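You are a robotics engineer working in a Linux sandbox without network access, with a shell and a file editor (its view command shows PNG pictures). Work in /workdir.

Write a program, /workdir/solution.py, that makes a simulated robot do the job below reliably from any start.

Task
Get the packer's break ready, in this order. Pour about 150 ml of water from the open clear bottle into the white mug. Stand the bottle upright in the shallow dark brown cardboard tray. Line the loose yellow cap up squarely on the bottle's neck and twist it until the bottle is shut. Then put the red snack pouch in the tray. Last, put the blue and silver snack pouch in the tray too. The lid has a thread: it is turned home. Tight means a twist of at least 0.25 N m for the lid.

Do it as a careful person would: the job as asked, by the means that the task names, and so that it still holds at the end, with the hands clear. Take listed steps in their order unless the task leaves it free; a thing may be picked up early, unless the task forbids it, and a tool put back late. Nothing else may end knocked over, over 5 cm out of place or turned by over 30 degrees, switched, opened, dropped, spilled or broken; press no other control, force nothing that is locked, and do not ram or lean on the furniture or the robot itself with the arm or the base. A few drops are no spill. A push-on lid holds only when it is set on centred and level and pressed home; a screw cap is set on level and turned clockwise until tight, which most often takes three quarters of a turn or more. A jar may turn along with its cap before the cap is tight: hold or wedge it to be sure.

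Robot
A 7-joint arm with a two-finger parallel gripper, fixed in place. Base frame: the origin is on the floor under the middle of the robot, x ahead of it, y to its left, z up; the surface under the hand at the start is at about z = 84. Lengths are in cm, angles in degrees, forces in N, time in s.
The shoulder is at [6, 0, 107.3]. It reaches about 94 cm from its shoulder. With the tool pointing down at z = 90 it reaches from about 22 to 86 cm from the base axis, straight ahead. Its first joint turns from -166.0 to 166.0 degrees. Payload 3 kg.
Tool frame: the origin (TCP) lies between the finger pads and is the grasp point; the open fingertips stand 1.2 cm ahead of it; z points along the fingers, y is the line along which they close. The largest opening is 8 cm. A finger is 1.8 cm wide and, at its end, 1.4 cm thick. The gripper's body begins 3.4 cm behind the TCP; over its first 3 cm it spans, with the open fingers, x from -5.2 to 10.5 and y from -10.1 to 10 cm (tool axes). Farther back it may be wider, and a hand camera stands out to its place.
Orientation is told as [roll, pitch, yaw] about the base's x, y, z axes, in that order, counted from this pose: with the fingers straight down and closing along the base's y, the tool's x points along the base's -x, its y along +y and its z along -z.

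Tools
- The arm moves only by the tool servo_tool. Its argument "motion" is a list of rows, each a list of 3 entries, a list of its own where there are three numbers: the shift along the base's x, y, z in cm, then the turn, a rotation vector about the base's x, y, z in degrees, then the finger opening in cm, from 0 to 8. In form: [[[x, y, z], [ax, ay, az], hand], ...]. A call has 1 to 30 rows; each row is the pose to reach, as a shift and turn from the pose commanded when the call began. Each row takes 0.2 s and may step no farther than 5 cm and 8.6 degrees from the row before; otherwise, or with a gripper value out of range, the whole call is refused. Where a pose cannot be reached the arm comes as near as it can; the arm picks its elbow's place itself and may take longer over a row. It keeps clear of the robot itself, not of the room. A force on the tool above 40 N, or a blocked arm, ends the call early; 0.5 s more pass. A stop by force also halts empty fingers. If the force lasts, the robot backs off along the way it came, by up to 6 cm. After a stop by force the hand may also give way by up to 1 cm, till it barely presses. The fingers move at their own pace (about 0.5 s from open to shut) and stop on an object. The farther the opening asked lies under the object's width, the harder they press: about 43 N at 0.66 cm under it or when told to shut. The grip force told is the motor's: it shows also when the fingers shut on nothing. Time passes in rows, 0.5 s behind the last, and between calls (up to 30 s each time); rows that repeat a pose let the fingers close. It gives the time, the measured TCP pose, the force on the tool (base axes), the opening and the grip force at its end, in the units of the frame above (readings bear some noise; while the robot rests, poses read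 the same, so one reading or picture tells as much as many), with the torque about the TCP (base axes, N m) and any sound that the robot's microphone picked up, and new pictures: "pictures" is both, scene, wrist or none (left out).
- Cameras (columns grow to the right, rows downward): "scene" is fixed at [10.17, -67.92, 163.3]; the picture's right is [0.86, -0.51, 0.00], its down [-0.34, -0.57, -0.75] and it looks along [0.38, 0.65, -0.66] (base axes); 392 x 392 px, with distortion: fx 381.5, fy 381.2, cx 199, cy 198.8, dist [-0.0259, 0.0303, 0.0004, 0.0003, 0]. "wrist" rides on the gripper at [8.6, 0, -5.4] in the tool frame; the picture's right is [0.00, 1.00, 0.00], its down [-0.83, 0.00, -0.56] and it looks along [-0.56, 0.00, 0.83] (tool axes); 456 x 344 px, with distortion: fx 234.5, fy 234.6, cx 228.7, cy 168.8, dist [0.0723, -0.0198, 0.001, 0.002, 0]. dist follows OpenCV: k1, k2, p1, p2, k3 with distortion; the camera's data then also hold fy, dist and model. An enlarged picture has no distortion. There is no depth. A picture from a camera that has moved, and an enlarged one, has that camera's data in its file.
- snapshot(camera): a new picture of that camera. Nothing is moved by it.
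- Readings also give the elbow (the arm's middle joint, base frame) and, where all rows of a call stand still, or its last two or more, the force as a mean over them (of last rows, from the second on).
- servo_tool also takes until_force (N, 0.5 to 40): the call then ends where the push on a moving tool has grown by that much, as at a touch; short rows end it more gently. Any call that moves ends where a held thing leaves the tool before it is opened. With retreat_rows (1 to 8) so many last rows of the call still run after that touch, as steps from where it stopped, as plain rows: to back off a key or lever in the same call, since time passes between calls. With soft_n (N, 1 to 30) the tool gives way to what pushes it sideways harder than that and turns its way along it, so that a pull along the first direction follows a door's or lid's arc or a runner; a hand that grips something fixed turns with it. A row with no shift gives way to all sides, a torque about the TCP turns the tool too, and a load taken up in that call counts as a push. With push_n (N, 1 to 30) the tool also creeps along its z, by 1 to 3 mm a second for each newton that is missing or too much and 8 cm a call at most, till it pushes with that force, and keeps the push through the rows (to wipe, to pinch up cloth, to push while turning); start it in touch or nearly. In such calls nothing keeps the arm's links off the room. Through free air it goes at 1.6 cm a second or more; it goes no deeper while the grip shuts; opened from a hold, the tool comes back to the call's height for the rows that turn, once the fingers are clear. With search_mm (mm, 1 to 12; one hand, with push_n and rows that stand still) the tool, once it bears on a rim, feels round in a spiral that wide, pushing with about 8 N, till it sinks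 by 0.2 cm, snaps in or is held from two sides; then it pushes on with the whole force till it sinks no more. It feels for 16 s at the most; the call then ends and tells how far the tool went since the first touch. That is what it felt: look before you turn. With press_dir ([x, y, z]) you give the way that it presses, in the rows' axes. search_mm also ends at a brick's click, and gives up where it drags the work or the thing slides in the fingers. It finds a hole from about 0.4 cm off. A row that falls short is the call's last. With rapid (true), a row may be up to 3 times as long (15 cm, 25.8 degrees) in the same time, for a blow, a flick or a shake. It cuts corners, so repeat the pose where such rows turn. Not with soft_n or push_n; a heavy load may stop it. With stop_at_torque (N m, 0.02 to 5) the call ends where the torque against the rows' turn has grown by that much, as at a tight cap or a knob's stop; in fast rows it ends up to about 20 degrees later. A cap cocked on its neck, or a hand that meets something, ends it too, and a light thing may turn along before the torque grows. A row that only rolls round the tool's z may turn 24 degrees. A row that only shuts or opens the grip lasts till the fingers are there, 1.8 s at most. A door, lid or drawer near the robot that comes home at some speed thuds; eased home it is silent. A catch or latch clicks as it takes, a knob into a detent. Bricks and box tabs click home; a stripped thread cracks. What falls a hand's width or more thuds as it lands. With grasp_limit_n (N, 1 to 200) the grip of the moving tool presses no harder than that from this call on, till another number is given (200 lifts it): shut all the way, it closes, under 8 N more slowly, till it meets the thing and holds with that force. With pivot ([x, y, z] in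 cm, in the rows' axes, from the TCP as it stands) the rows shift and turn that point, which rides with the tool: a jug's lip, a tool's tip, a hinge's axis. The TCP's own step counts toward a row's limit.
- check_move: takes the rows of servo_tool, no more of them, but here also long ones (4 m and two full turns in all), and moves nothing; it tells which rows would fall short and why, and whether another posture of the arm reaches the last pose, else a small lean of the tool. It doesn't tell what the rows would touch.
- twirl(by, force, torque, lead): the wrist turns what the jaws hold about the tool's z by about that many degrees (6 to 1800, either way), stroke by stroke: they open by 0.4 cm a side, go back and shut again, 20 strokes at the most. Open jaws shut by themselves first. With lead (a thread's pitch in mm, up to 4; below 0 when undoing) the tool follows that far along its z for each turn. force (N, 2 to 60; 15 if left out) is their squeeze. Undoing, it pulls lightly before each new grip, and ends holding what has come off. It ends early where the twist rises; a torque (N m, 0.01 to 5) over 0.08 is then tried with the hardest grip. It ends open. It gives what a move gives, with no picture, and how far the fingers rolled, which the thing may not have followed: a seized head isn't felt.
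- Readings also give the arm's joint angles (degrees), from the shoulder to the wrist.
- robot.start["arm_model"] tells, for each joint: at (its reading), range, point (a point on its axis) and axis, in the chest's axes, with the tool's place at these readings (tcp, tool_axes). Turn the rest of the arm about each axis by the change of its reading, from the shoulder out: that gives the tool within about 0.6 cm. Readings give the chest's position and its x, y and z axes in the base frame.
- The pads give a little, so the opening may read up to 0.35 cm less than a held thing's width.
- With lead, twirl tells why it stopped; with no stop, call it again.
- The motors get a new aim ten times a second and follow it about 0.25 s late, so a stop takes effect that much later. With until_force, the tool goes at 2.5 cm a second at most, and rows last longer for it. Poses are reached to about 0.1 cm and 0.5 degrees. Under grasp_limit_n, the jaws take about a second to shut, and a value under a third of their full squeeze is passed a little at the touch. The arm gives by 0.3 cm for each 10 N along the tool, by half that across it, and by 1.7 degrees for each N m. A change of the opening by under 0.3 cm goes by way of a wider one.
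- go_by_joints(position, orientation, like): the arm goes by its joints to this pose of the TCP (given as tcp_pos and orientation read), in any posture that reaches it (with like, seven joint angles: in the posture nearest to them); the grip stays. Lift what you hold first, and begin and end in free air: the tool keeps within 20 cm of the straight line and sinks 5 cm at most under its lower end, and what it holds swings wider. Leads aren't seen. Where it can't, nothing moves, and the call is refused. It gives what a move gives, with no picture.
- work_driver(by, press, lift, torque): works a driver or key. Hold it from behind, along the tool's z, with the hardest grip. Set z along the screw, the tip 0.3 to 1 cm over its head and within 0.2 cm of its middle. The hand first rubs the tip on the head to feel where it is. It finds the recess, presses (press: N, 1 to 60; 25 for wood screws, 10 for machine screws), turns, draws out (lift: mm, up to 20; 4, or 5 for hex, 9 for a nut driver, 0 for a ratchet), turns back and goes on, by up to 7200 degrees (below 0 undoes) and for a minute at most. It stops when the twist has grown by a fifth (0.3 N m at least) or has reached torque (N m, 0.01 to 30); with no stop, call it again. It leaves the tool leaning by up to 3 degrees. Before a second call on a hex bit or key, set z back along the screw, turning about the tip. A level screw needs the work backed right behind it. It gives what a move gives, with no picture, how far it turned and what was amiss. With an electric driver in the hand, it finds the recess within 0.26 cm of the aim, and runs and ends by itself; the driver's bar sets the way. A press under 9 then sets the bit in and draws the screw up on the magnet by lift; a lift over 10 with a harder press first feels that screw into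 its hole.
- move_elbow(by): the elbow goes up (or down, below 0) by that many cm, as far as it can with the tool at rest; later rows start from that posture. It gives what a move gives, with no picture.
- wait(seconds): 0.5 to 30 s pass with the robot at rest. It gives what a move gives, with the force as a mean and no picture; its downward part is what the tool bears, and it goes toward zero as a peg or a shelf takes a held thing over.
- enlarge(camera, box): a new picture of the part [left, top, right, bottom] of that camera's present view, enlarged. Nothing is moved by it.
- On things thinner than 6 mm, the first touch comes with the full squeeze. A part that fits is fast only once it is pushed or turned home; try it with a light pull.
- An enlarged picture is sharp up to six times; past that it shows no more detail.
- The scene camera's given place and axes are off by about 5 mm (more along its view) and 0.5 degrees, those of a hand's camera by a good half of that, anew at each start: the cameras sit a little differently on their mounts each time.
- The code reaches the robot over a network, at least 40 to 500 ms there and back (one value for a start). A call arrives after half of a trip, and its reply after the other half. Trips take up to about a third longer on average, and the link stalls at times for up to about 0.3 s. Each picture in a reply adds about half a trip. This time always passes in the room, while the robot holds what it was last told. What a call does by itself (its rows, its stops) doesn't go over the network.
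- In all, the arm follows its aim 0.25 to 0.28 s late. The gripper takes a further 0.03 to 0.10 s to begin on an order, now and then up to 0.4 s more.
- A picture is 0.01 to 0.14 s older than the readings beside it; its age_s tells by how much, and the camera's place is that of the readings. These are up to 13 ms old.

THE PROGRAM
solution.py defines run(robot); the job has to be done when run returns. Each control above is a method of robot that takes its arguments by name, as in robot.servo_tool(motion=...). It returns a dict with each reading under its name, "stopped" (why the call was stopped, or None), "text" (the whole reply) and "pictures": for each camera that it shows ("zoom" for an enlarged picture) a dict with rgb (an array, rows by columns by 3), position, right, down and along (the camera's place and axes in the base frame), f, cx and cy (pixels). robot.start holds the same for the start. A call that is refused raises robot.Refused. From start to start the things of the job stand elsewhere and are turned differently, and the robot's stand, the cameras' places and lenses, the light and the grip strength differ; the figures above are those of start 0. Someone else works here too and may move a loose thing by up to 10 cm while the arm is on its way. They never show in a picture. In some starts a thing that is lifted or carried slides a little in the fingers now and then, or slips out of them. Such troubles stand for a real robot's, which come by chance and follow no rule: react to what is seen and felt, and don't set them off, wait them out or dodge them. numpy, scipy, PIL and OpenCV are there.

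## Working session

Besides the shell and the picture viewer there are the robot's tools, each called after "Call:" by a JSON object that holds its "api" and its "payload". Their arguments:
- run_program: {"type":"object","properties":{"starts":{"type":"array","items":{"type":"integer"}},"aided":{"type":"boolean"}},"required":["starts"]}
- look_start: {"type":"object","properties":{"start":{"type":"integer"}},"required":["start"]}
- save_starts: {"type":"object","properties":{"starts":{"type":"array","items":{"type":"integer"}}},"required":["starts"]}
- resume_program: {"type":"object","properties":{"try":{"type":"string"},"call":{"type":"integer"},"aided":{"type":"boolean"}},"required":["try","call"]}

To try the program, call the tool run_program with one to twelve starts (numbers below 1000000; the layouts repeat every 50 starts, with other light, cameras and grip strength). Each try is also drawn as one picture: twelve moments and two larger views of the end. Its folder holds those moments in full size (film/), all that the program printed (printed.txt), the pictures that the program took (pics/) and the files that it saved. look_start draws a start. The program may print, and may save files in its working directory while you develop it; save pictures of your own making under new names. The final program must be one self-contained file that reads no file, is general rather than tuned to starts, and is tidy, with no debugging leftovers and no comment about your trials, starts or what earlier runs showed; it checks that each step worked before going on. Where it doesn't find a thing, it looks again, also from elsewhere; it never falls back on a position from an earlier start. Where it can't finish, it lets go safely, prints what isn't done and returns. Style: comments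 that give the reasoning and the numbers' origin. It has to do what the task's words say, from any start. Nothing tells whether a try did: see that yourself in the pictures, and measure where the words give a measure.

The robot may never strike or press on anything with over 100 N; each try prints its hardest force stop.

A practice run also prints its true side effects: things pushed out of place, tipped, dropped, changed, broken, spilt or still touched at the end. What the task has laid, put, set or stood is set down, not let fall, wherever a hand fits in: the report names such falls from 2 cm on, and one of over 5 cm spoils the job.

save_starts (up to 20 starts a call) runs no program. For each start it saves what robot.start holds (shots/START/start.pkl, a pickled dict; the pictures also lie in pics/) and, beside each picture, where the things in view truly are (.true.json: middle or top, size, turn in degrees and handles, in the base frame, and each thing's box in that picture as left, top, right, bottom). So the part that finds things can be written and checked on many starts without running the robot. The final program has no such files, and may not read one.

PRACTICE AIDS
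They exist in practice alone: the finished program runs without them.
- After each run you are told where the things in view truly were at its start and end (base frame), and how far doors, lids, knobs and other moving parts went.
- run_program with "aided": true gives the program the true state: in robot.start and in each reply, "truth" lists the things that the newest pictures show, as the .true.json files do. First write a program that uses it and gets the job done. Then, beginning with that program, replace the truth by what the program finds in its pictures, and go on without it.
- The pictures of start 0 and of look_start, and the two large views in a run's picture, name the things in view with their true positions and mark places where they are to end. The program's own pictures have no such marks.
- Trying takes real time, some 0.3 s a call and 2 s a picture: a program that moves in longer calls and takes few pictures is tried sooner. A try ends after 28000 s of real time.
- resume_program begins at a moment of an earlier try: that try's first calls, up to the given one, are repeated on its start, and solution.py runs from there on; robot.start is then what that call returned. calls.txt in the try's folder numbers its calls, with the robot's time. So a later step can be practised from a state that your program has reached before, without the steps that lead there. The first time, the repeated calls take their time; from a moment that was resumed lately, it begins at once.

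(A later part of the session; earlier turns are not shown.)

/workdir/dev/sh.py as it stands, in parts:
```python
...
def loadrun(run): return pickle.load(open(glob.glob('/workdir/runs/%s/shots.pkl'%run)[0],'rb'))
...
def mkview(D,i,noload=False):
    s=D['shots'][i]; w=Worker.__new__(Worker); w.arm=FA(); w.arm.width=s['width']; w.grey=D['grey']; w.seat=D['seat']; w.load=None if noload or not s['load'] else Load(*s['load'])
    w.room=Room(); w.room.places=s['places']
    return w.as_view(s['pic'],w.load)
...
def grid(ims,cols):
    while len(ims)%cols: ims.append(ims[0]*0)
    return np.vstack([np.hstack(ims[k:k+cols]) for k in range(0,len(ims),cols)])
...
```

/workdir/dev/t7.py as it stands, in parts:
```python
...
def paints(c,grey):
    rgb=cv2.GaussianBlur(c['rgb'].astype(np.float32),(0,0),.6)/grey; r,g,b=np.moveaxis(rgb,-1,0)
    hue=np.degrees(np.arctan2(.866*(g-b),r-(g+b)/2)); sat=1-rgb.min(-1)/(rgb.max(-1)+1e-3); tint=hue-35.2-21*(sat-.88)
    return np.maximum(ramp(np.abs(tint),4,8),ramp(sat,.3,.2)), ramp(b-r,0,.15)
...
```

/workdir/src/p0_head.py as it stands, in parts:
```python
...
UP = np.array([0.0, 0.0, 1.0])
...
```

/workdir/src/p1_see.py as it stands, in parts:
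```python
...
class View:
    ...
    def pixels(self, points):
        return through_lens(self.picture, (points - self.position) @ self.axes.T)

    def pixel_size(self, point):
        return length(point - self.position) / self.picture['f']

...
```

```bash
cd /workdir; cat src/p5_skills.py
```

```text
# ------------------------------------------------------------------ looking, going, taking

TOUCH = 3.0             # a push that stands well clear of the force sensor's noise of 0.5 N
# Bottle and cap get the full squeeze. A pouch weighs 0.6 N and is crushed or shot out by much more.
SQUEEZE = {'bottle': 200, 'cap': 200, 'red': 12, 'blue': 12}


class Worker:
    """What all steps of the job have in common."""

    def __init__(self, robot):
        self.robot, self.arm, self.room = robot, Arm(robot), Room()
        self.load = None
        self.free_spots = []                # where things stood, the bench is known to be bare
        self.grey = self.seat = None        # the wrist camera's colour cast and its place on the hand
        self.sightings = {}                 # for each thing the last views that agree on its place

    def as_view(self, picture, load=None):
        """A wrist picture, without the parts that the fingers and a load take up."""
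        view = View(picture, self.grey, self.seat)
        axes = np.array([picture['right'], picture['down'], picture['along']]).T @ CAMERA_AXES
        bodies = finger_corners(self.arm.width)
        if load:
            bodies += [load.foot + outline_of(load.name) @ load.axes.T]
        for body in bodies:
            view.hide(picture['position'] + (body - CAMERA_AT) @ axes.T)
        return view

    def snapshot(self):
        return self.robot.snapshot(camera='wrist')['pictures']['wrist']

    def look(self):
        return self.as_view(self.snapshot(), self.load)

    def sweep(self, radius, lean):
        """Views from along an arc high over the bench.

        The scene camera points into the midst of the work. The arc zigzags so that edges of
        any direction cross some baseline, and it ends short of the mast beside the robot.
        """
        scene = self.robot.start['pictures']['scene']
        aim = scene['position'] + scene['along'] * (BENCH - scene['position'][2]) / scene['along'][2] - SHOULDER
        middle = np.clip(np.degrees(np.arctan2(aim[1], aim[0])), -18, 18)
        self.travel([(np.maximum(self.arm.tcp, [-np.inf, -np.inf, 135]), self.arm.axes)])
        pictures = []
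        for k, aside in enumerate(range(-70, 71, 10)):
            tcp = SHOULDER + (radius + 6 * (k % 2)) * heading(middle + aside) + 33 * UP
            axes = turn_by(0.3 * aside * heading(middle + aside)) @ tool_axes(middle + aside, lean)
            joints, _ = postures(tcp[None], axes[None])
            # Left to itself the arm would wind joint 7 up to its end.
            with suppress(self.robot.Refused):
                self.check(self.arm.take_posture(min(joints, key=lambda q: abs(q[2]) + abs(q[4]) - q[6])))
            self.travel([(tcp, axes)])
            pictures.append(self.snapshot())
        if self.seat is None:
            self.grey, self.seat = grey_of(pictures), camera_seat(pictures)
        return [self.as_view(picture) for picture in pictures]

    def survey(self, names):
        """Find these things anywhere on the bench, and map what else stands there."""
        missing = list(names)
        for radius, lean in ((47, 40), (57, 52), (40, 25)):
            views = self.sweep(radius, lean)
            for name in list(missing):
                place = locate(views, name, place_at([SHOULDER[0] + 25, 0, BENCH]), 100)
                if place is not None:
                    self.note_place(name, place, sorted(views, key=lambda view: view.pixel_size(place[:3]))[1:3])
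                    missing.remove(name)
            if not self.room.mapped:
                self.room.map_clutter(views)
            if not missing:
                return
        raise Trouble('nowhere to be seen: ' + ', '.join(missing))

    def capped(self):
        return 'cap' in self.room.places and self.room.places['cap'][2] > BENCH + RING_HEIGHT

    def note_place(self, name, place, views):
        self.room.places[name], self.sightings[name] = place, views
        if name == 'cap' and self.capped():     # the cap hides the ring, and stands in for it
            self.room.places['bottle'][:2] = place[:2]

    def inspect(self, name):
        """Go and look at a thing from two sides, and from farther off if it has gone. True if it has moved."""
        name = 'cap' if name == 'bottle' and self.capped() else name
        old = self.room.places[name]
        # The tray needs more distance to fit the picture, and a carried bottle to clear the bench.
        nearest = 24 + 6 * (name == 'tray') + 9 * bool(self.load)
        for distance, reach in ((nearest, 13), (nearest + 10, 20), (nearest + 20, 35)):
            plan = self.go(self.room.plans(view_options(self.room, name, distance, self.load), load=self.load))
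            if plan:
                views = [self.look()]
                self.travel(plan.way[1:], rest=2)
                views.append(self.look())
                place = locate(views, name, old, reach)
                if place is not None:
                    moved = distance_between(name, place, old) > 1
                    if moved or not self.load:      # a glance past the bottle is only good to 6 mm
                        self.note_place(name, place, views)
                    return moved
        if self.load:
            raise Trouble(f'the {name} is no longer to be seen')
        self.survey([name])
        return True

    def still_there(self, name):
        """Sharpen a thing's place by a picture from where the hand is. False if it is missing there."""
        view, looks, old = self.look(), LOOKS[name], self.room.places[name]
        if np.isfinite(looks.match(view, old[None], looks.gap)).mean() < 0.55:
            return True
        place, score = fit([view], looks, old)
        # One view tells nothing along its own line of sight, and little of a pouch's yaw.
        sight = old[:3] + looks.height * axes_of(old)[:, 2] - view.position
        place[:2] -= sight[:2] * ((place - old)[:3] @ sight) / (sight @ sight)
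        if score < looks.enough or distance_between(name, place, old) > 1.5:
            return False
        views = self.sightings[name][-3:] + [view]
        self.note_place(name, fit(views, looks, old)[0] if name in POUCH_SLICES else place, views)
        return True

    def scene_place(self, name):
        """Where the scene camera shows a thing, or None. It is off by cm, but always by the same."""
        scene, old = self.robot.start['pictures']['scene'], self.room.places[name]
        grey, size = grey_of([scene]), scene['rgb'].shape[0]
        left, top = np.clip(View(scene, grey).pixels(old[:3] + 5 * UP) - 70, 0, size - 140).astype(int).tolist()
        zoom = self.robot.enlarge(camera='scene', box=[left, top, left + 140, top + 140])['pictures']['zoom']
        return locate([View(zoom, grey)], name, old, 15)

    def load_foot(self):
        return self.arm.tcp + self.arm.axes @ self.load.foot

    def check_hold(self, slide):
        """See how far the bottle or cap has slid in the fingers, by up to `slide` either way."""
        places = np.array([place_at(self.load_foot() + share * slide) for share in np.linspace(-1, 1, 121)])
        scores = agreement([self.as_view(self.snapshot())], LOOKS[self.load.name], places)
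        if scores.max() > 0.3:
            self.load = self.load._replace(foot=(places[scores.argmax(), :3] - self.arm.tcp) @ self.arm.axes)

    def check(self, arrived):
        """Raise Trouble if the last move was stopped or has lost the load."""
        reason, load = self.arm.stopped, self.load
        if load and not arrived:
            self.arm.grip(0)
        if load and self.arm.width < 0.6 * load.width:
            self.load = None
            self.room.places[load.name] = place_at([*self.arm.tcp[:2], BENCH])
            raise Trouble(f'the {load.name} is not in the fingers')
        if not arrived:
            raise Trouble(reason)

    def travel(self, way, **options):
        self.check(self.arm.move(way, **options))

    def go(self, plans):
        """Go to the start of the best plan that there is a clear route to. Returns it, or None."""
        for plan in sorted(plans, key=lambda plan: plan.cost + abs(plan.joints - self.arm.joints).max() / 100)[:25]:
            route = self.room.route(self.arm.joints, plan.joints, self.load)
            if route is not None:
                with suppress(self.robot.Refused):
                    for joints in route:
                        self.check(self.arm.take_posture(joints))
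                    self.travel(plan.way[:1], rest=1)
                    return plan
        return None

    def go_over(self, name, options_at):
        """Bring the bottle to the start of a way that ends at a thing which someone may shift meanwhile.

        From there only the scene camera sees the thing, and the arm may be in its way. So what
        it tells is checked by the wrist camera.
        """
        for doubts in range(4):
            moved = self.inspect(name)
            before = self.scene_place(name)
            plan = self.go(self.room.plans(options_at(self.room.places[name]), load=self.load))
            if not plan:
                raise Trouble(f'no clear way to the {name}')
            after = self.scene_place(name)
            if before is None or (doubts and not moved):
                return plan
            if after is not None and distance_between(name, before, after) < 1:
                return plan
        raise Trouble(f'the {name} keeps moving')

    def close_in(self, load, yaw):
        """Follow the way in to a grip, looking on the way. Backs out if the thing is not there."""
        name = load.name
        for stop in range(4):
            way = way_in(load, self.room.places[name], yaw)
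            self.travel([way[stop]], step=2.5, rest=2)
            if stop != 1 and not self.still_there(name):
                self.travel(way[stop::-1])
                return False
        return True

    def grips(self, name, holds):
        return self.room.plans(grip_options(holds, self.room.places[name]), ignore=[name])

    def take(self, name, holds):
        """Pick a thing up by the handiest of some holds."""
        for _ in range(5):
            plan = self.go(self.grips(name, holds))
            if plan and self.close_in(*plan.details):
                break
            if not self.inspect(name) and not plan:
                raise Trouble(f'no clear way to the {name}')
        else:
            raise Trouble(f'the {name} is never where it was seen')
        load, yaw = plan.details
        tcp, axes = way_in(load, self.room.places[name], yaw)[-1]
        if name == 'cap':                   # it is so low that the fingers must feel for the bench
            self.arm.move([(tcp - 0.9 * UP, axes)], step=0.15, until_force=TOUCH)
            if abs(self.arm.tcp[2] + 0.15 - tcp[2]) > 0.6:
                raise Trouble('the fingers did not meet the bench beside the cap')
            tcp[2] = self.arm.tcp[2] + 0.15
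        self.arm.move([(tcp, axes)], until_force=TOUCH)
        if length(self.arm.tcp - tcp) > 0.6:
            raise Trouble(f'the hand met something short of the {name}')
        place = self.room.places.pop(name)
        self.free_spots.append([*place[:2], BENCH])
        foot = (place[:3] - self.arm.tcp) @ self.arm.axes
        self.load = load._replace(foot=np.array([foot[0], load.foot[1], foot[2]]))     # the fingers centre it
        self.check(self.arm.grip(0, grasp_limit_n=SQUEEZE[name]))
        # Up and back is how the hand came; straight up or flatter may keep the load freer.
        lifts = [np.linspace(tcp, tcp + 12 * UP - back * axes[:, 2] * [1, 1, 0], 6) for back in (6, 0, 12)]
        strains = [self.room.hand_strain(lift, np.array([axes] * 6), self.load).clip(2, 50).sum() for lift in lifts]
        self.travel([(lifts[np.argmin(strains)][-1], axes)], step=2, rest=2)

    def set_down(self, depth, step):
        """Lower the load until it bears on something, or by `depth`. Returns its foot's height."""
        self.arm.shift(-depth * UP, step=step, until_force=TOUCH)
        self.check(True)
        return self.load_foot()[2]

    def release(self, place, opening=8):
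        load, self.load = self.load, None
        self.room.places[load.name] = place
        self.arm.grip(opening)
        return load

    def put_aside(self, dislike=lambda place: 0):
        """Stand the load on a free spot of the bench, or, if none can be reached, on what is under it."""
        arm, load = self.arm, self.load
        places = [place_at(spot, yaw) for spot in self.free_spots for yaw in AZIMUTHS[::2]]
        plan = self.go(self.room.plans([(dislike(place), way_down(load, place), place[3]) for place in places],
                                       load=load))
        self.set_down(self.load_foot()[2] - BENCH + 2, step=0.5)
        self.release(place_at([*self.load_foot()[:2], BENCH], plan.details if plan else 0))
        arm.shift(-2 * arm.axes[:, 2])
        arm.shift(16 * UP, step=2)

    def let_go(self):
        """Come up and away from whatever went on, and end with an empty hand."""
        arm, load = self.arm, self.load
        if not load:
            arm.grip(8)
        axes = turn_by(righting(arm.axes @ load.axes[:, 2])) @ arm.axes if load else arm.axes
        self.travel([(arm.tcp + np.clip(BENCH + 30 - arm.tcp[2], 2, 18) * UP, axes)], step=2)
        if load:
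            self.put_aside(lambda place: length(place[:3] - self.free_spots[-1]) / 10)
```

```bash
cd /workdir; cat src/p6_job.py; cat dev/aid.py dev/hook.py dev/lg.py dev/sub.py
```

```text
# ------------------------------------------------------------------ the job

WATER = 150.0           # ml, from the task
ML_PER_NEWTON = 1000 / 9.81
# Tipped by 78.5 degrees, the bottle keeps 4.1 N of itself and water; each further degree lets 21 ml go.
BRIM_TIP, BRIM_WEIGHT, ML_PER_DEGREE = 78.5, 4.1, 21.0
THREAD = 250            # degrees that the cap runs freely
PITCH = 0.45            # and the cm by which it sinks in a full turn
# A stroke stops exactly at the twist that it is given. The first tries for plenty; if the bottle
# slips before that, the others settle for the task's 0.25 N m and a margin for the twist at rest.
TWISTS = (0.33, 0.3, 0.28, 0.28)
CRAMPED = 22            # a cost of stowing the pouches at which the bottle had better make room
STIFFNESS = 25.0        # N per cm by which the arm gives, pressing down


class Job(Worker):
    """The steps of the task. Each may be run again after a Trouble, and then goes on from where things are."""

    def __init__(self, robot):
        super().__init__(robot)
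        self.full_weight = None
        self.turned = 0

    def find_things(self):
        self.survey([name for name in LOOKS if name not in self.room.places])

    def pour_water(self):
        """Pour by weight, in shrinking helpings, since what is too much cannot be taken back."""
        self.take('bottle', BOTTLE_HOLDS)
        yaw, side = self.go_over('mug', lambda mug: pour_options(self.load, mug)).details
        self.check_hold(3 * UP)
        tip = 0.1

        def tip_to(goal, swing):
            nonlocal tip
            angles, tip = np.linspace(tip, goal, int(abs(goal - tip) / swing) + 2), goal
            self.travel([pouring_pose(self.load, self.room.places['mug'], yaw, side * angle) for angle in angles])

        tip_to(55, 4)
        weight = self.arm.weigh(25)
        self.full_weight = self.full_weight or weight
        brim = BRIM_TIP + (BRIM_WEIGHT - weight) * ML_PER_NEWTON / ML_PER_DEGREE
        tip_to(np.clip(brim, 58, 90), 2)
        for share in (0.55, 0.9, 1, 1, 1, 1, 1, 1):
            missing = WATER - (self.full_weight - weight) * ML_PER_NEWTON
            if missing < 7:                 # as fine as the weighing
                break
            tip_to(min(tip + share * missing / ML_PER_DEGREE, 100), 0.3)
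            self.arm.weigh(6)               # the stream dies down
            weight = self.arm.weigh(8 if share < 0.9 else 20)
        tip_to(0.1, 4)
        if missing >= 7:
            raise Trouble(f'{missing:.0f} ml of the water are still missing')

    def corner_costs(self):
        """For each corner of the tray, how hard a bottle in it makes the rest of the job."""
        room = self.room.supposing(cap=None)
        stowage, costs = Stowage(room, ['red', 'blue']), {}
        for corner in CORNERS:
            then = room.supposing(bottle=corner_place(room.places['tray'], corner, 0))
            screwing = then.plans(screw_options(CAP_HOLD, then.places['bottle']), ignore=['bottle'])
            costs[corner] = screwing[0].cost + min(stowage.least_cost(then), CRAMPED) / 3 if screwing else NO_WAY
        return costs

    def spot_in_tray(self, name):
        """[x, y] of a thing in the tray's own axes."""
        tray = self.room.places['tray']
        return ((placed(np.array([[0, 0, 5]]), self.room.places[name])[0] - tray[:3]) @ axes_of(tray))[:2]

    def in_tray(self, name):
        return (abs(self.spot_in_tray(name)) < TRAY_HALF).all()

    def confirm_in_tray(self, name):
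        self.inspect(name)
        self.inspect('tray')
        if not self.in_tray(name):
            raise Trouble(f'the {name} is beside the tray')

    def stand_bottle(self):
        """Stand the bottle in a corner of the tray, whose walls will keep it from turning with the cap."""
        if not self.load:
            self.take('bottle', BOTTLE_HOLDS)
        plan = self.go_over('tray', lambda tray: stand_options(self.load, tray, self.corner_costs()))
        (corner, yaw), tray = plan.details, self.room.places['tray']
        self.travel(plan.way[1:2], rest=2)
        self.check_hold(3 * UP)
        self.travel(way_down(self.load, corner_place(tray, corner, 1.5, yaw))[2:3], step=2)
        if abs(self.set_down(10, step=0.5) - BENCH - TRAY_CARD) > 2.2:
            raise Trouble('the bottle did not come down on the floor of the tray')
        place = corner_place(tray, corner, 0.1)
        self.check(self.arm.shift(0.4 * UP))
        self.check(self.arm.shift((place[:3] - self.load_foot()) * [1, 1, 0], step=0.3))
        self.set_down(1.2, step=0.1)
        self.travel(way_in(self.release(place), place, yaw)[-2::-1], step=2)
        self.confirm_in_tray('bottle')

    def go_to_neck(self):
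        """Bring the hand beside the bottle's neck. Returns the yaw at which a stroke begins, and its length."""
        options = screw_options(self.load or CAP_HOLD, self.room.places['bottle'])
        plan = self.go(self.room.plans(options, ignore=['bottle', 'cap']))
        if not plan:
            raise Trouble("no clear way to the bottle's neck")
        for pose in plan.way[:2]:
            self.travel([pose], step=2, rest=2)
            if not self.still_there('cap' if self.capped() else 'bottle'):
                raise Trouble('the bottle has been moved')
        return plan.details

    def seat_cap(self, yaw):
        """Centred, the cap sinks by 6.5 mm before it meets the thread. 2 mm off, it stays on the rim.

        So it is tried at one spot after another: rubbing it about would drag the bottle along.
        """
        self.check_hold(heading(yaw))
        neck = on_neck(self.room.places['bottle'], yaw)
        tcp, axes = hand_at(self.load, neck)
        rim = neck[2] - 0.1
        for offset in [0, *circle(0.15, count=4), 0, *circle(0.3, count=8)]:
            for height in (1.5, 0.9, 0.4):  # each move takes up what the last has missed
                self.travel([(tcp + offset + height * UP, axes)], step=1.5)
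            level = self.set_down(2, step=0.1)
            if rim - 1.1 < level < rim - 0.3:
                self.turned = 0
                return
            rim = max(rim, min(level, neck[2] + 0.25))
        raise Trouble('the cap does not go over the neck')

    def grip_cap(self, pose):
        self.travel([pose], step=1.5)
        self.check(self.arm.grip(0, grasp_limit_n=SQUEEZE['cap']))
        if self.arm.width < 1.8 * CAP_RADIUS:
            raise Trouble('the fingers have missed the cap')

    def regrip_cap(self, yaw):
        self.travel([hand_at(CAP_HOLD, place_at(self.room.places['cap'], yaw))], step=1.5, rest=2)
        if not self.still_there('cap'):
            raise Trouble('the cap is not on the neck')
        self.grip_cap(hand_at(CAP_HOLD, place_at(self.room.places['cap'], yaw)))

    def press(self, force):
        for _ in range(4):
            if abs(self.arm.force[2] - force) > 1.5:
                self.check(self.arm.shift((self.arm.force[2] - force) / STIFFNESS * UP, step=0.2, rest=2))

    def turn_cap(self, pivot, axis, degrees, twist, **options):
        """Turn clockwise about the bottle's axis and sink with the thread. True if the twist is reached."""
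        arm = self.arm
        turns = [(turn_by(-angle * axis), PITCH * angle / 360) for angle in np.linspace(0, degrees, 8)[1:]]
        way = [(pivot + matrix @ (arm.tcp - pivot) - sink * axis, matrix @ arm.axes) for matrix, sink in turns]
        if arm.move(way, stop_at_torque=twist, **options):
            return False
        self.check('torque' in arm.stopped)
        return True

    def tighten(self, stroke, twist):
        """A stroke with the bottle wedged. True if the twist is reached.

        Flat on the card, the bottle slips at 0.0075 N m for each N of press. Leant by 2.5 degrees
        it stands on its edge and tries to roll, at right angles to the lean. That is aimed
        into the corner, where it jams and bears twice as much.
        """
        arm, tray, cap = self.arm, self.room.places['tray'], self.room.places['cap'][:3]
        corner = np.sign(self.spot_in_tray('bottle'))
        foot = corner_place(tray, corner, 0)[:3]
        lean = turn(2, tray[3] - 65) @ [*corner, 0] / np.sqrt(2)
        tilt = turn_by(2.5 * np.cross(UP, lean))
        upright, leant = (foot + (cap[2] - foot[2]) * axis for axis in (UP, tilt @ UP))
        self.travel([(leant + tilt @ (arm.tcp - cap), tilt @ arm.axes)], step=0.25)
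        self.press(min(1.1 * arm.squeeze, 29))      # more would slide the pads down, or stop the arm
        tight = self.turn_cap(leant, tilt @ UP, min(stroke, 70), twist - min(arm.mean_twist(), 0.1), swing=2.6)
        arm.move([(upright + tilt.T @ (arm.tcp - leant) + arm.force / STIFFNESS, tilt.T @ arm.axes)], step=0.4)
        cap[:2] = upright[:2]
        return tight

    def screw_cap(self):
        """Put the cap on and turn it home, stroke by stroke."""
        if not self.capped():
            self.take('cap', [(0, CAP_HOLD)])
        yaw, stroke = self.go_to_neck()
        if self.load:
            self.seat_cap(yaw)
            self.room.places['cap'], self.load = place_at(self.load_foot()), None
        else:
            self.travel(way_in(CAP_HOLD, self.room.places['cap'], yaw)[3:4], step=2)
            self.regrip_cap(yaw)
        while self.turned < THREAD:
            degrees, cap = min(stroke, THREAD - self.turned), self.room.places['cap']
            self.press(8)
            if self.turn_cap(cap[:3], UP, degrees, TWISTS[0]):
                raise Trouble('the cap jams on the neck')
            self.turned += degrees
            cap[2] -= PITCH * degrees / 360
            self.arm.shift(self.arm.force / STIFFNESS)
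            self.arm.grip(5)
            self.regrip_cap(yaw)
        for twist in TWISTS:
            self.press(5)
            tight = self.tighten(stroke, twist)
            self.arm.grip(5)
            if tight:
                break
            self.regrip_cap(yaw)
        else:
            raise Trouble('the cap does not get tight')
        self.let_go()
        self.inspect('cap')
        if not self.capped():
            raise Trouble('the cap is not on the bottle')

    def make_room(self):
        """Where the shut bottle bars the pouches' way in, carry it by its cap to another corner."""
        self.inspect('tray')
        room, tray, cap = self.room, self.room.places['tray'], self.room.places['cap']
        stowage = Stowage(room, ['red', 'blue'])
        cost = stowage.least_cost(room)
        if cost < CRAMPED:
            return
        places = [corner_place(tray, corner, 0.4) for corner in CORNERS]
        shifts = [(stowage.least_cost(room.supposing(bottle=place, cap=None)), (place - cap)[:3] * [1, 1, 0])
                  for place in places]
        plans = room.plans(carry_options(cap, shifts), ignore=['bottle', 'cap'])
        plan = self.go([plan for plan in plans if plan.cost < cost - 5])
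        if plan:
            self.travel(plan.way[1:2], rest=2)
            if not self.still_there('cap'):
                raise Trouble('the bottle has been moved')
            self.grip_cap(plan.way[2])
            self.check(self.arm.shift(0.4 * UP))
            self.check(self.arm.shift(plan.details, step=0.5, rest=3))
            self.arm.shift(-UP, step=0.1, until_force=TOUCH)
            self.arm.grip(8)
            cap[:3] += plan.details
            room.places['bottle'][:3] += plan.details
            self.travel(plan.way[4:], step=2)
            self.confirm_in_tray('bottle')

    def stow(self, *names):
        """Stand the first of these pouches in the tray, leaving room for the other."""
        name = names[0]
        self.inspect(name)
        if self.in_tray(name):
            return
        choices = Stowage(self.room, names).choices(self.room)
        holds = [(cost, load) for cost, load, _ in choices[:6] if cost < choices[0][0] + 3]
        if not holds:
            raise Trouble('no spot in the tray can be reached')
        if not self.grips(name, holds):
            self.take(name, pouch_holds(name))
            self.put_aside(lambda place: min([NO_WAY] + [plan.cost for plan in
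                                                         self.room.plans(grip_options(holds[:1], place))]))
            self.inspect(name)
        self.take(name, holds)
        options = [(cost, way_down(self.load, slot), slot)
                   for cost, _, slot in Stowage(self.room, names, self.load).choices(self.room)]
        plan = self.go(self.room.plans(options, load=self.load))
        if not plan:
            raise Trouble('no clear way to a free spot in the tray')
        if not self.still_there('cap'):     # the pouch hides most of the tray
            raise Trouble('the tray or the bottle has been moved')
        self.travel(plan.way[1:3], step=2.5)
        if self.set_down(10, step=0.4) > BENCH + 3.5:
            raise Trouble('the pouch did not come down on the floor of the tray')
        self.release(plan.details)
        self.travel(plan.way[-2::-1], step=2, rest=2)
        self.confirm_in_tray(name)

    def attempt(self, step, things):
        """Run a step. After a Trouble, empty the hand, look at its things anew and try again."""
        for tries_left in range(4, -1, -1):
            try:
                step()
                return True
            except (Trouble, self.robot.Refused) as trouble:
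                print('Trouble:', trouble)
            with suppress(Trouble, self.robot.Refused):
                self.let_go()
            try:
                for name in things if tries_left else ():
                    self.inspect(name)
            except (Trouble, self.robot.Refused) as trouble:
                print('Trouble:', trouble)
                break
        return False


def run(robot):
    job = Job(robot)
    steps = [('finding the things', job.find_things, []),
             ('pouring the water', job.pour_water, ['mug', 'bottle']),
             ('standing the bottle in the tray', job.stand_bottle, ['tray', 'bottle']),
             ('shutting the bottle', job.screw_cap, ['tray', 'cap', 'bottle']),
             ('making room in the tray', job.make_room, ['bottle']),
             ('putting the red pouch in the tray', lambda: job.stow('red', 'blue'), ['tray', 'bottle']),
             ('putting the blue pouch in the tray', lambda: job.stow('blue'), ['tray', 'bottle', 'red'])]
    for number, (_, step, things) in enumerate(steps):
        if not job.attempt(step, things):
            print('Not done:', ', '.join(label for label, _, _ in steps[number:]))
            return
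    print('The break is ready.')
import pickle,time
np.set_printoptions(precision=2,suppress=True,linewidth=200)
_log=open('log.txt','w')
def log(*a): _log.write(' '.join('%.2f'%x if isinstance(x,float) else str(x) for x in a)+'\n'); _log.flush()
NM={'water bottle':'bottle','mug':'mug','card tray':'tray','lid':'cap'}
TR={}
def truth(rep):
    for x in rep.get('truth') or []:
        n=('red' if max(x['size'])>13 else 'blue') if x['name']=='snack pouch' else NM.get(x['name'])
        if n: TR[n]=x
def tplace(n):
    v=TR[n]; p=np.array([*v['centre'][:2],84,v['yaw'],0])
    if n=='mug': p[:3]-=1.9*heading(p[3])
    return p
_note=Arm.note
def note(s,r): truth(r); s.reply=r; return _note(s,r)
Arm.note=note
import traceback,sys
_print=print
def print(*a): log('PRINT',*a); _print(*a)
SHOTS=[]; JOB=[]; DEPTH=[0]
def _fmt(x):
    if isinstance(x,Plan): return 'Plan(%.1f %s q%s)'%(x.cost,_fmt(x.details),x.joints.round().astype(int))
    if isinstance(x,Load): return '%s:%d/%d'%(x.name,round(np.degrees(np.arctan2(-x.axes[1,0],x.axes[1,1]))),round(np.degrees(np.arccos(np.clip(-x.axes[2,2],-1,1)))))
    if isinstance(x,tuple): return '('+','.join(map(_fmt,x))+')'
    if isinstance(x,dict): return '{'+','.join('%s:%s'%(k,_fmt(v)) for k,v in x.items())+'}'
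    if isinstance(x,list): return '[%d]'%len(x)
    if isinstance(x,float): return '%.2f'%x
    if callable(x): return 'f'
    return str(x)
def terr(n,p):
    if p is None or n not in TR: return ''
    e=p-tplace(n); m=180 if n=='tray' else 360
    return 'ERR %.2f %.2f %d'%(e[0],e[1],0 if n in('cap','bottle') else (e[3]+m/2)%m-m/2)+(' tilt%d'%TR[n]['tilt'] if TR[n]['tilt'] else '')
def tstr(n): return '%s%s y%d t%d'%(n,TR[n]['centre'],TR[n]['yaw'],TR[n]['tilt']) if n in TR else ''
def wrap(cls,name):
    f=getattr(cls,name)
    def g(s,*a,**k):
        t=time.process_time(); DEPTH[0]+=1
        if isinstance(s,Worker) and not JOB: JOB.append(s)
        try: r=f(s,*a,**k)
        finally: DEPTH[0]-=1
        j=JOB[0]; x=''
        if name in('inspect','still_there'): x=str(j.room.places[a[0]])+' '+terr(a[0],j.room.places[a[0]])
        if name=='survey': x='seat %s\n'%j.seat+'\n'.join('     %s %s %s'%(n,p,terr(n,p)) for n,p in j.room.places.items())
        if name in('take','check_hold','set_down') and j.load: x='w%.2f sq%.0f foot%s %s'%(j.arm.width,j.arm.squeeze,j.load_foot(),tstr(j.load.name))
        log('%5.0f%s%s%s -> %s %s'%(j.arm.reply['clock'],' '*(1+DEPTH[0]),name,_fmt(a),_fmt(r),x),'cpu%.0f'%(time.process_time()-t) if time.process_time()-t>3 else '')
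        return r
    setattr(cls,name,g)
for n in 'survey inspect still_there scene_place go let_go put_aside check_hold take set_down'.split(): wrap(Worker,n)
for n in 'corner_costs pour_water stand_bottle seat_cap tighten screw_cap stow make_room'.split(): wrap(Job,n)
wrap(Arm,'weigh'); wrap(Arm,'mean_twist')
_fit=fit; BEST=[0]
def fit(*a,**k):
    r=_fit(*a,**k); BEST[0]=max(BEST[0],r[1])
    if sys._getframe(1).f_code.co_name=='still_there': _log.write('<%.2f #%d>'%(r[1],len(SHOTS)-1))
    return r
_locate=locate
def locate(views,name,*a,**k):
    BEST[0]=0; r=_locate(views,name,*a,**k); _log.write('<%s %.2f #%d>'%(name[:3],BEST[0],len(SHOTS)-1)); return r
_asv=Worker.as_view
def as_view(s,p,*a,**k):
    SHOTS.append(dict(pic=p,width=s.arm.width,load=s.load and tuple(s.load),T={n:dict(v) for n,v in TR.items()},places={n:p.copy() for n,p in s.room.places.items()})); return _asv(s,p,*a,**k)
Worker.as_view=as_view
def snapshot(s): r=s.robot.snapshot(camera='wrist'); truth(r); return r['pictures']['wrist']
Worker.snapshot=snapshot
_move=Arm.move
def move(s,way,*a,**k):
    f0=s.force; r=_move(s,way,*a,**k)
    if 'stop_at_torque' in k: log('   TURN','F',f0.round(),s.force.round(),'T',s.reply['torque'],'w',s.width,tstr('bottle'),tstr('cap'),'rel %d'%((TR['bottle']['yaw']-TR['cap']['yaw'])%360) if 'cap' in TR else '',(s.stopped or '')[:34])
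    elif not r and 'as much as was asked' not in s.stopped: log('   STOP',s.reply['clock'],s.tcp,s.stopped)
    elif r and length(s.tcp-way[-1][0])>1.5: log('   SHORT',s.reply['clock'],s.tcp,way[-1][0],s.joints)
    return r
Arm.move=move
_tp=Arm.take_posture
def take_posture(s,q):
    try: r=_tp(s,q)
    except Exception as e: log('   REFUSED',s.joints,q,str(e)[:80]); raise
    _log.write('~')
    if not r or abs(s.joints-q).max()>6: log('   POSTURE',s.reply['clock'],q.round(),s.joints.round(),s.stopped)
    return r
Arm.take_posture=take_posture
_note2=Arm.note
def note2(s,r):
    for k in r:
        if 'sound' in k or 'heard' in k: log('   SOUND',r['clock'],k,r[k])
    return _note2(s,r)
Arm.note=note2
_run=run
def run(robot):
    try: _run(robot)
    except Exception: log(traceback.format_exc()); _print("CRASH")
    finally:
        j=JOB[0]; pickle.dump(dict(shots=SHOTS,grey=j.grey,seat=j.seat,H=(j.room.clutter<0).sum(2),places=j.room.places),open('shots.pkl','wb'))
# digest of a run's log: python3 dev/lg.py 021
import sys,glob,re
for f in sorted(glob.glob('/workdir/runs/%s*/log.txt'%sys.argv[1])):
    t=open(f).read(); print('==',f.split('/')[-2])
    sc={}
    for m in re.finditer(r'<(\w\w\w) ([\d.]+) #(\d+)>\s+\d+\s+(\w+)|<(\w\w\w) ([\d.]+) #(\d+)>',t):
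        if m.group(4)!='scene_place': sc.setdefault(m.group(1) or m.group(5),[]).append((float(m.group(2) or m.group(6)),int(m.group(3) or m.group(7))))
    for m in re.finditer(r'<(-?[\d.]+) #(\d+)>(?:<[^>]*>)?\s+\d+\s+still_there\((\w+)',t): sc.setdefault('s'+m.group(3)[:3],[]).append((float(m.group(1)),int(m.group(2))))
    print(' min',' '.join('%s %.2f#%d'%(k,*min(v)) for k,v in sc.items()))
    w=[float(x) for x in re.findall(r'weigh\((?:8|2\d)\) -> ([\d.]+)',t)]
    print(' weights',w,'ml %.0f'%((w[0]-w[-1])*102) if w else '','| sq',re.findall(r'sq(\d+)',t)[:1],'| costs',' '.join(re.findall(r'Plan\(([\d.]+) [^N]',t)),'| seat tries',len(re.findall(r'set_down\(2\)',t)))
    rel=[int(x) for x in re.findall(r'TURN.* rel (\d+)',t)]; b=re.findall(r'set_down\(1.20\).* y(-?\d+)',t); c=re.findall(r'set_down\(2\).* y(-?\d+)',t)
    print(' rel0',(int(b[-1])-int(c[-1]))%360 if b and c else '',rel)
    for l in t.splitlines():
        e=re.search(r'ERR (\S+) (\S+) (\S+)',l)
        if re.search(r'PRINT|STOP|SHORT|POSTURE|REFUSED|SOUND|Error|still_there\S+ -> False|inspect\S+ -> True|go\S+ -> None|tilt[3-9]|tilt\d\d',l) or e and (max(abs(float(e.group(1))),abs(float(e.group(2))))>.55 or abs(int(e.group(3)))>12): print('  ',re.sub(r'\s+',' ',l)[:170])
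def sub(f,a,b):
    import glob
    f=glob.glob('/workdir/src/%s*'%f)[0] if '/' not in f else f
    s=open(f).read(); assert s.count(a)==1,(f,s.count(a),a); open(f,'w').write(s.replace(a,b))
def between(f,a,z,b):
    import glob
    f=glob.glob('/workdir/src/%s*'%f)[0] if '/' not in f else f
    s=open(f).read(); assert s.count(a)==1,(f,s.count(a),a); i=s.index(a); j=s.index(z,i+1); open(f,'w').write(s[:i]+b+s[j:])
```

```bash
cd /workdir; ls runs | tail -12; grep -n "take(cap\|check_hold\|set_down(2)\|seat_cap\|PRINT\|still_there(bottle" runs/021_start13/log.txt | cut -c1-200 | head -60; cat runs/021_start13/printed.txt
```

```text
017_start2
017_start30
018_start30
019_start0
019_start10
019_start2
019_start30
020_start10
021_start13
021_start15
021_start25
021_start7
9:<1.23 #15>   90   still_there(bottle) -> True [30.32 29.06 84.    0.    0.  ] ERR 0.02 -0.04 0 
10:<0.80 #16>   94   still_there(bottle) -> True [30.36 29.01 84.    0.    0.  ] ERR 0.06 -0.09 0 
11:<0.84 #17>   96   still_there(bottle) -> True [30.38 29.02 84.    0.    0.  ] ERR 0.08 -0.08 0 
19:  114  check_hold([0. 0. 3.]) -> None w5.92 sq40 foot[42.66 20.5  99.76] bottle[42.6, 20.5, 110.3] y-79 t0 
32:  238  check_hold([0. 0. 3.]) -> None w5.89 sq40 foot[66.79 42.56 96.39] bottle[66.8, 42.5, 106.9] y56 t0 
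44:  290  take(cap,[1]) -> None w3.06 sq41 foot[25.9  36.81 96.05] cap[25.8, 36.8, 96.7] y-45 t0 
46:<1.40 #31>  302  still_there(bottle) -> True [68.13 44.04 84.4   0.    0.  ] ERR 0.03 0.04 0 
47:<1.62 #32>  304  still_there(bottle) -> True [68.15 44.08 84.4   0.    0.  ] ERR 0.05 0.08 0 
48:  304   check_hold([0.97 0.26 0.  ]) -> None w3.00 sq41 foot[ 62.87  42.79 107.11] cap[62.6, 42.7, 107.0] y148 t5 
49:  311   set_down(2) -> 106.44 w3.00 sq42 foot[ 68.14  44.17 106.44] cap[68.0, 44.1, 106.3] y148 t1 
50:  316   set_down(2) -> 105.79 w3.00 sq41 foot[ 68.25  44.05 105.79] cap[68.1, 44.0, 105.7] y148 t1 
51:  321   set_down(2) -> 106.40 w3.00 sq41 foot[ 68.12  44.21 106.4 ] cap[67.9, 44.2, 106.3] y147 t1 
52:  326   set_down(2) -> 106.42 w3.00 sq41 foot[ 67.96  44.   106.42] cap[67.8, 44.0, 106.3] y147 t0 
53:  331   set_down(2) -> 106.40 w3.00 sq41 foot[ 68.17  43.94 106.4 ] cap[68.0, 43.9, 106.3] y148 t1 
54:  336   set_down(2) -> 106.40 w3.00 sq42 foot[ 68.14  44.07 106.4 ] cap[68.0, 44.0, 106.3] y148 t1 
55:  340   set_down(2) -> 106.39 w3.00 sq41 foot[ 68.42  44.16 106.39] cap[68.2, 44.1, 106.3] y148 t1 
56:  345   set_down(2) -> 106.40 w3.00 sq41 foot[ 68.39  44.33 106.4 ] cap[68.2, 44.3, 106.3] y148 t1 
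57:  350   set_down(2) -> 106.38 w3.00 sq41 foot[ 68.16  44.42 106.38] cap[68.0, 44.4, 106.3] y148 t1 
58:  354   set_down(2) -> 106.38 w3.00 sq41 foot[ 67.99  44.4  106.38] cap[67.8, 44.3, 106.3] y148 t1 
59:  359   set_down(2) -> 106.39 w3.00 sq41 foot[ 67.83  44.1  106.39] cap[67.7, 44.0, 106.3] y148 t1 
60:  364   set_down(2) -> 106.41 w3.00 sq40 foot[ 67.89  43.9  106.41] cap[67.7, 43.9, 106.3] y147 t1 
61:  369   set_down(2) -> 106.41 w3.00 sq41 foot[ 68.11  43.78 106.41] cap[67.9, 43.8, 106.3] y148 t1 
62:  374   set_down(2) -> 106.39 w3.00 sq41 foot[ 68.34  43.87 106.39] cap[68.2, 43.8, 106.3] y147 t1 
63:PRINT Trouble: the cap does not go over the neck
78:  447  take(cap,[1]) -> None w3.08 sq41 foot[25.93 36.26 96.06] cap[25.8, 36.3, 96.7] y103 t0 
81:<1.40 #43>  459  still_there(bottle) -> True [67.88 44.48 84.4   0.    0.  ] ERR -0.02 -0.02 0 
82:<1.61 #44>  462  still_there(bottle) -> True [67.89 44.56 84.4   0.    0.  ] ERR -0.01 0.06 0 
83:  462   check_hold([0.97 0.26 0.  ]) -> None w3.06 sq41 foot[ 62.77  43.12 107.09] cap[62.5, 43.0, 107.4] y-47 t5 
84:  468   set_down(2) -> 105.97 w3.06 sq41 foot[ 67.91  44.51 105.97] cap[67.6, 44.4, 106.2] y-46 t5 
85:  474   set_down(2) -> 105.50 w3.06 sq41 foot[ 68.1   44.59 105.5 ] cap[67.8, 44.5, 105.8] y-46 t5 
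86:  474  seat_cap(15) -> None  
139:PRINT The break is ready.
Trouble: the cap does not go over the neck
The break is ready.
```

```bash
cd /workdir; cat dev/sh.py dev/pt.py; ls runs/021_start13
```

```text
# show shots: python3 dev/sh.py run cols name i j k ...
import sys,pickle,glob,numpy as np,cv2
exec(''.join(open(f).read() for f in sorted(glob.glob('/workdir/src/p*.py'))))
np.set_printoptions(precision=2,suppress=True,linewidth=200)
def loadrun(run): return pickle.load(open(glob.glob('/workdir/runs/%s/shots.pkl'%run)[0],'rb'))
class FA: pass
def mkview(D,i,noload=False):
    s=D['shots'][i]; w=Worker.__new__(Worker); w.arm=FA(); w.arm.width=s['width']; w.grey=D['grey']; w.seat=D['seat']; w.load=None if noload or not s['load'] else Load(*s['load'])
    w.room=Room(); w.room.places=s['places']
    return w.as_view(s['pic'],w.load)
def tpl(T,n):
    v=T[n]; p=np.array([*v['centre'][:2],84,v['yaw'],0])
    if n=='mug': p[:3]-=1.9*heading(p[3])
    return p
def grid(ims,cols):
    while len(ims)%cols: ims.append(ims[0]*0)
    return np.vstack([np.hstack(ims[k:k+cols]) for k in range(0,len(ims),cols)])
if __name__=='__main__':
    D=loadrun(sys.argv[1]); cols=int(sys.argv[2]); paint=sys.argv[3]; ims=[]
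    for i in map(int,sys.argv[4:]):
        im=D['shots'][i]['pic']['rgb'].copy(); cv2.putText(im,str(i),(5,20),0,.7,(255,0,255),2); ims.append(im)
        if paint!='-':
            p=mkview(D,i).paints[paint]; q=np.repeat((np.nan_to_num(p)*255).clip(0,255).astype(np.uint8)[...,None],3,2); q[np.isnan(p)]=(0,0,120); ims.append(q)
    cv2.imwrite('/workdir/dev/t.png',grid(ims,cols)[...,::-1])
def mkroom(D,i=-1):
    r=Room(); r.places={k:v.copy() for k,v in D['shots'][i]['places'].items()}
    r.clutter=ndimage.distance_transform_edt(~(np.arange(70)<D['H'][...,None]))+.2; r.mapped=True; return r
import sys,time,pickle
exec(''.join(open('/workdir/src/'+f).read() for f in ('p0_head.py','p1_see.py','p2_plan.py','p3_ways.py')))
np.set_printoptions(precision=1,suppress=True,linewidth=170)
L=pickle.load(open('/workdir/dev/lay.pkl','rb')); BM=np.load('/workdir/dev/benchmap.npy')
def room_of(s):
    r=Room(); r.places={k:np.r_[v,0] for k,v in L[s].items()}; c=r.places['cap']
    P=BM@turn(2,c[3]+90).T; I=np.round(P[:,:2]+c[:2]-MAP_CORNER[:2]).astype(int); ok=((I>=0)&(I<MAP_SIZE[:2])).all(1)
    H=np.zeros(MAP_SIZE[:2]); np.maximum.at(H,tuple(I[ok].T),P[ok,2]); H=ndimage.median_filter(H,3)
    r.clutter=ndimage.distance_transform_edt(~(np.arange(MAP_SIZE[2])<H[...,None]))+.2
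    return r
def f(P): return '%5.1f'%P[0].cost if P else ' NONE'


def hd(h): z=h.axes[2]; return '%d/%d'%(round(np.degrees(np.arctan2(-h.axes[1,0],h.axes[1,1]))),round(np.degrees(np.arccos(-z[2]))))
if __name__=='__main__':
  for s in map(int,sys.argv[1:]) if sys.argv[1:] else range(40):
    r=room_of(s); P=r.places; o=[]; t0=time.time(); BH=BOTTLE_HOLDS[0][1]; r=r.supposing(bottle=None)
    S=Stowage(r.supposing(cap=None),['red','blue']); o.append('%d,%d %.0fs'%(len(S.tables[0]),len(S.tables[1]),time.time()-t0))
    for c in [(1,1),(1,-1),(-1,1),(-1,-1)]:
        A=r.plans(stand_options(BH,P['tray'],{c:0}),load=BH)
        r2=r.supposing(bottle=corner_place(P['tray'],c,0),cap=None)
        B=r2.plans(screw_options(CAP_HOLD,r2.places['bottle']),ignore=['bottle'])
        t='[%4.1f'%(A[0].cost+B[0].cost) if A and B else '[--'
        if A and B:
            C=S.choices(r2)
            t+=' %4.1f %s %s'%(C[0][0],hd(C[0][1]),((C[0][2][:3]-P['tray'][:3])@turn(2,P['tray'][3]))[:2].round().astype(int)*c) if C else ' NO'
        o.append(t+']')
    print('%2d'%s,' '.join(o),'%.0fs'%(time.time()-t0),flush=True)
calls.txt
film
film.png
log.txt
pics
printed.txt
shots.pkl
solution.py
```

```bash
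cd /workdir; python3 dev/lg.py 021 | grep -v "^   " ; head -c 1500 runs/021_start15/calls.txt
```

```text
== 021_start13
 min bot 0.43#14 mug 0.63#19 tra 0.72#74 cap 0.57#52 red 0.79#56 blu 1.11#66 sbot 0.80#16 scap 0.63#49 sred 0.82#57 sblu 0.94#69
 weights [4.14, 3.36, 2.67] ml 150 | sq ['41'] | costs 0.3 0.6 7.8 0.5 2.0 0.5 0.5 2.0 12.8 12.8 18.5 11.9 | seat tries 16
 rel0 106 [176, 246, 315, 354, 62, 75]
== 021_start15
 min bot 0.59#14 mug 0.56#19 tra 0.69#56 cap 0.50#39 red 0.80#54 blu 1.12#64 sbot 0.81#17 scap 0.43#62 sred 0.74#51 sblu 1.15#61
 weights [4.15, 3.43, 2.76, 2.62] ml 156 | sq ['43'] | costs 0.1 0.5 11.4 0.4 2.1 13.2 10.1 9.3 5.9 7.1 | seat tries 1
 rel0 257 [325, 29, 98, 137, 155]
== 021_start25
 min bot 0.67#14 mug 0.68#21 tra 0.70#71 cap 0.54#41 red 0.78#45 blu 1.14#69 sbot 0.63#17 scap 0.49#49 sred 0.79#47 sblu 1.15#66
 weights [4.14, 3.5, 2.55] ml 162 | sq ['29'] | costs 5.7 1.7 1.7 5.6 0.5 2.1 7.3 7.9 6.3 10.9 | seat tries 4
 rel0 149 [207, 275, 343, 22, 48]
== 021_start7
 min bot 0.54#14 mug 0.71#19 tra 0.67#74 cap 0.52#42 red 0.74#51 blu 1.20#72 sbot 0.65#16 scap 0.47#37 sred 0.82#54 sblu 1.09#64
 weights [4.11, 3.21, 2.79, 2.63] ml 151 | sq ['29'] | costs 0.2 0.5 12.8 0.4 3.3 20.3 18.2 18.8 5.3 18.1 17.0 7.8 | seat tries 1
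 rel0 17 [58, 103, 147, 192, 237, 259, 275, 277]
1 1.4 s servo_tool
2 6.2 s go_by_joints
3 7.1 s servo_tool
4 7.1 s snapshot
5 8.3 s go_by_joints
6 9.1 s servo_tool
7 9.2 s snapshot
8 10.3 s go_by_joints
9 11.1 s servo_tool
10 11.2 s snapshot
11 12.6 s go_by_joints
12 13.4 s servo_tool
13 13.5 s snapshot
14 14.8 s go_by_joints
15 15.6 s servo_tool
16 15.7 s snapshot
17 16.8 s go_by_joints
18 17.6 s servo_tool
19 17.7 s snapshot
20 19.0 s go_by_joints
21 19.8 s servo_tool
22 19.9 s snapshot
23 21.0 s go_by_joints
24 21.8 s servo_tool
25 21.9 s snapshot
26 23.6 s go_by_joints
27 24.4 s servo_tool
28 24.5 s snapshot
29 25.9 s go_by_joints
30 26.7 s servo_tool
31 26.8 s snapshot
32 27.9 s go_by_joints
33 28.8 s servo_tool
34 28.8 s snapshot
35 30.1 s go_by_joints
36 31.0 s servo_tool
37 31.0 s snapshot
38 32.2 s go_by_joints
39 33.0 s servo_tool
40 33.1 s snapshot
41 34.4 s go_by_joints
42 35.2 s servo_tool
43 35.3 s snapshot
44 36.7 s go_by_joints
45 37.5 s servo_tool
46 37.6 s snapshot
47 69.9 s go_by_joints
48 72.7 s go_by_joints
49 74.4 s go_by_joints
50 75.4 s servo_tool
51 76.6 s servo_tool
52 76.7 s snapshot
53 78.4 s servo_tool
54 80.0 s servo_tool
55 80.1 s snapshot
56 81.8 s servo_tool
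57 81.9 s snapshot
58 83.6 s servo_tool
59 85.1 s servo_tool
60 87.5 s servo_tool
61 89.0 s go_by_joints
62 90.8 s go_by_joints
63 91.8 s servo_tool
64 91.9 s snapshot
65 93.3 s servo_tool
66 93.4 s snapshot
67 94.1 s enlarge
68 96.3 s go_by_joints
69 97.3 s servo_tool
70 97.5 s enlarge
71 97.9 s snapshot
72 101.6 s servo_tool
73 127.2 
```

```bash
cd /workdir; cat > dev/t20.py <<'E'
from sh import *
ims=[]
for run,i in (('021_start15',62),('021_start25',49),('021_start7',37),('021_start15',39)):
    D=loadrun(run); v=mkview(D,i); p=D['shots'][i]['places']['cap']; c=v.pixels(p[:3]+.6*UP).astype(int)
    im=D['shots'][i]['pic']['rgb']; P=v.paints['cap']; q=np.repeat((np.nan_to_num(P)*255).clip(0,255).astype(np.uint8)[...,None],3,2); q[np.isnan(P)]=(0,0,120)
    r=int(3/v.pixel_size(p[:3]))
    def crop(a): return cv2.resize(cv2.getRectSubPix(a,(2*r,2*r),tuple(map(float,c))),(230,230),interpolation=cv2.INTER_NEAREST)
    ims+= [np.hstack([cv2.resize(im,(305,230)),crop(im),crop(q)])]
cv2.imwrite('t.png',grid(ims,2)[...,::-1])
E
cd dev; python3 t20.py
```

```text
(no output)
```

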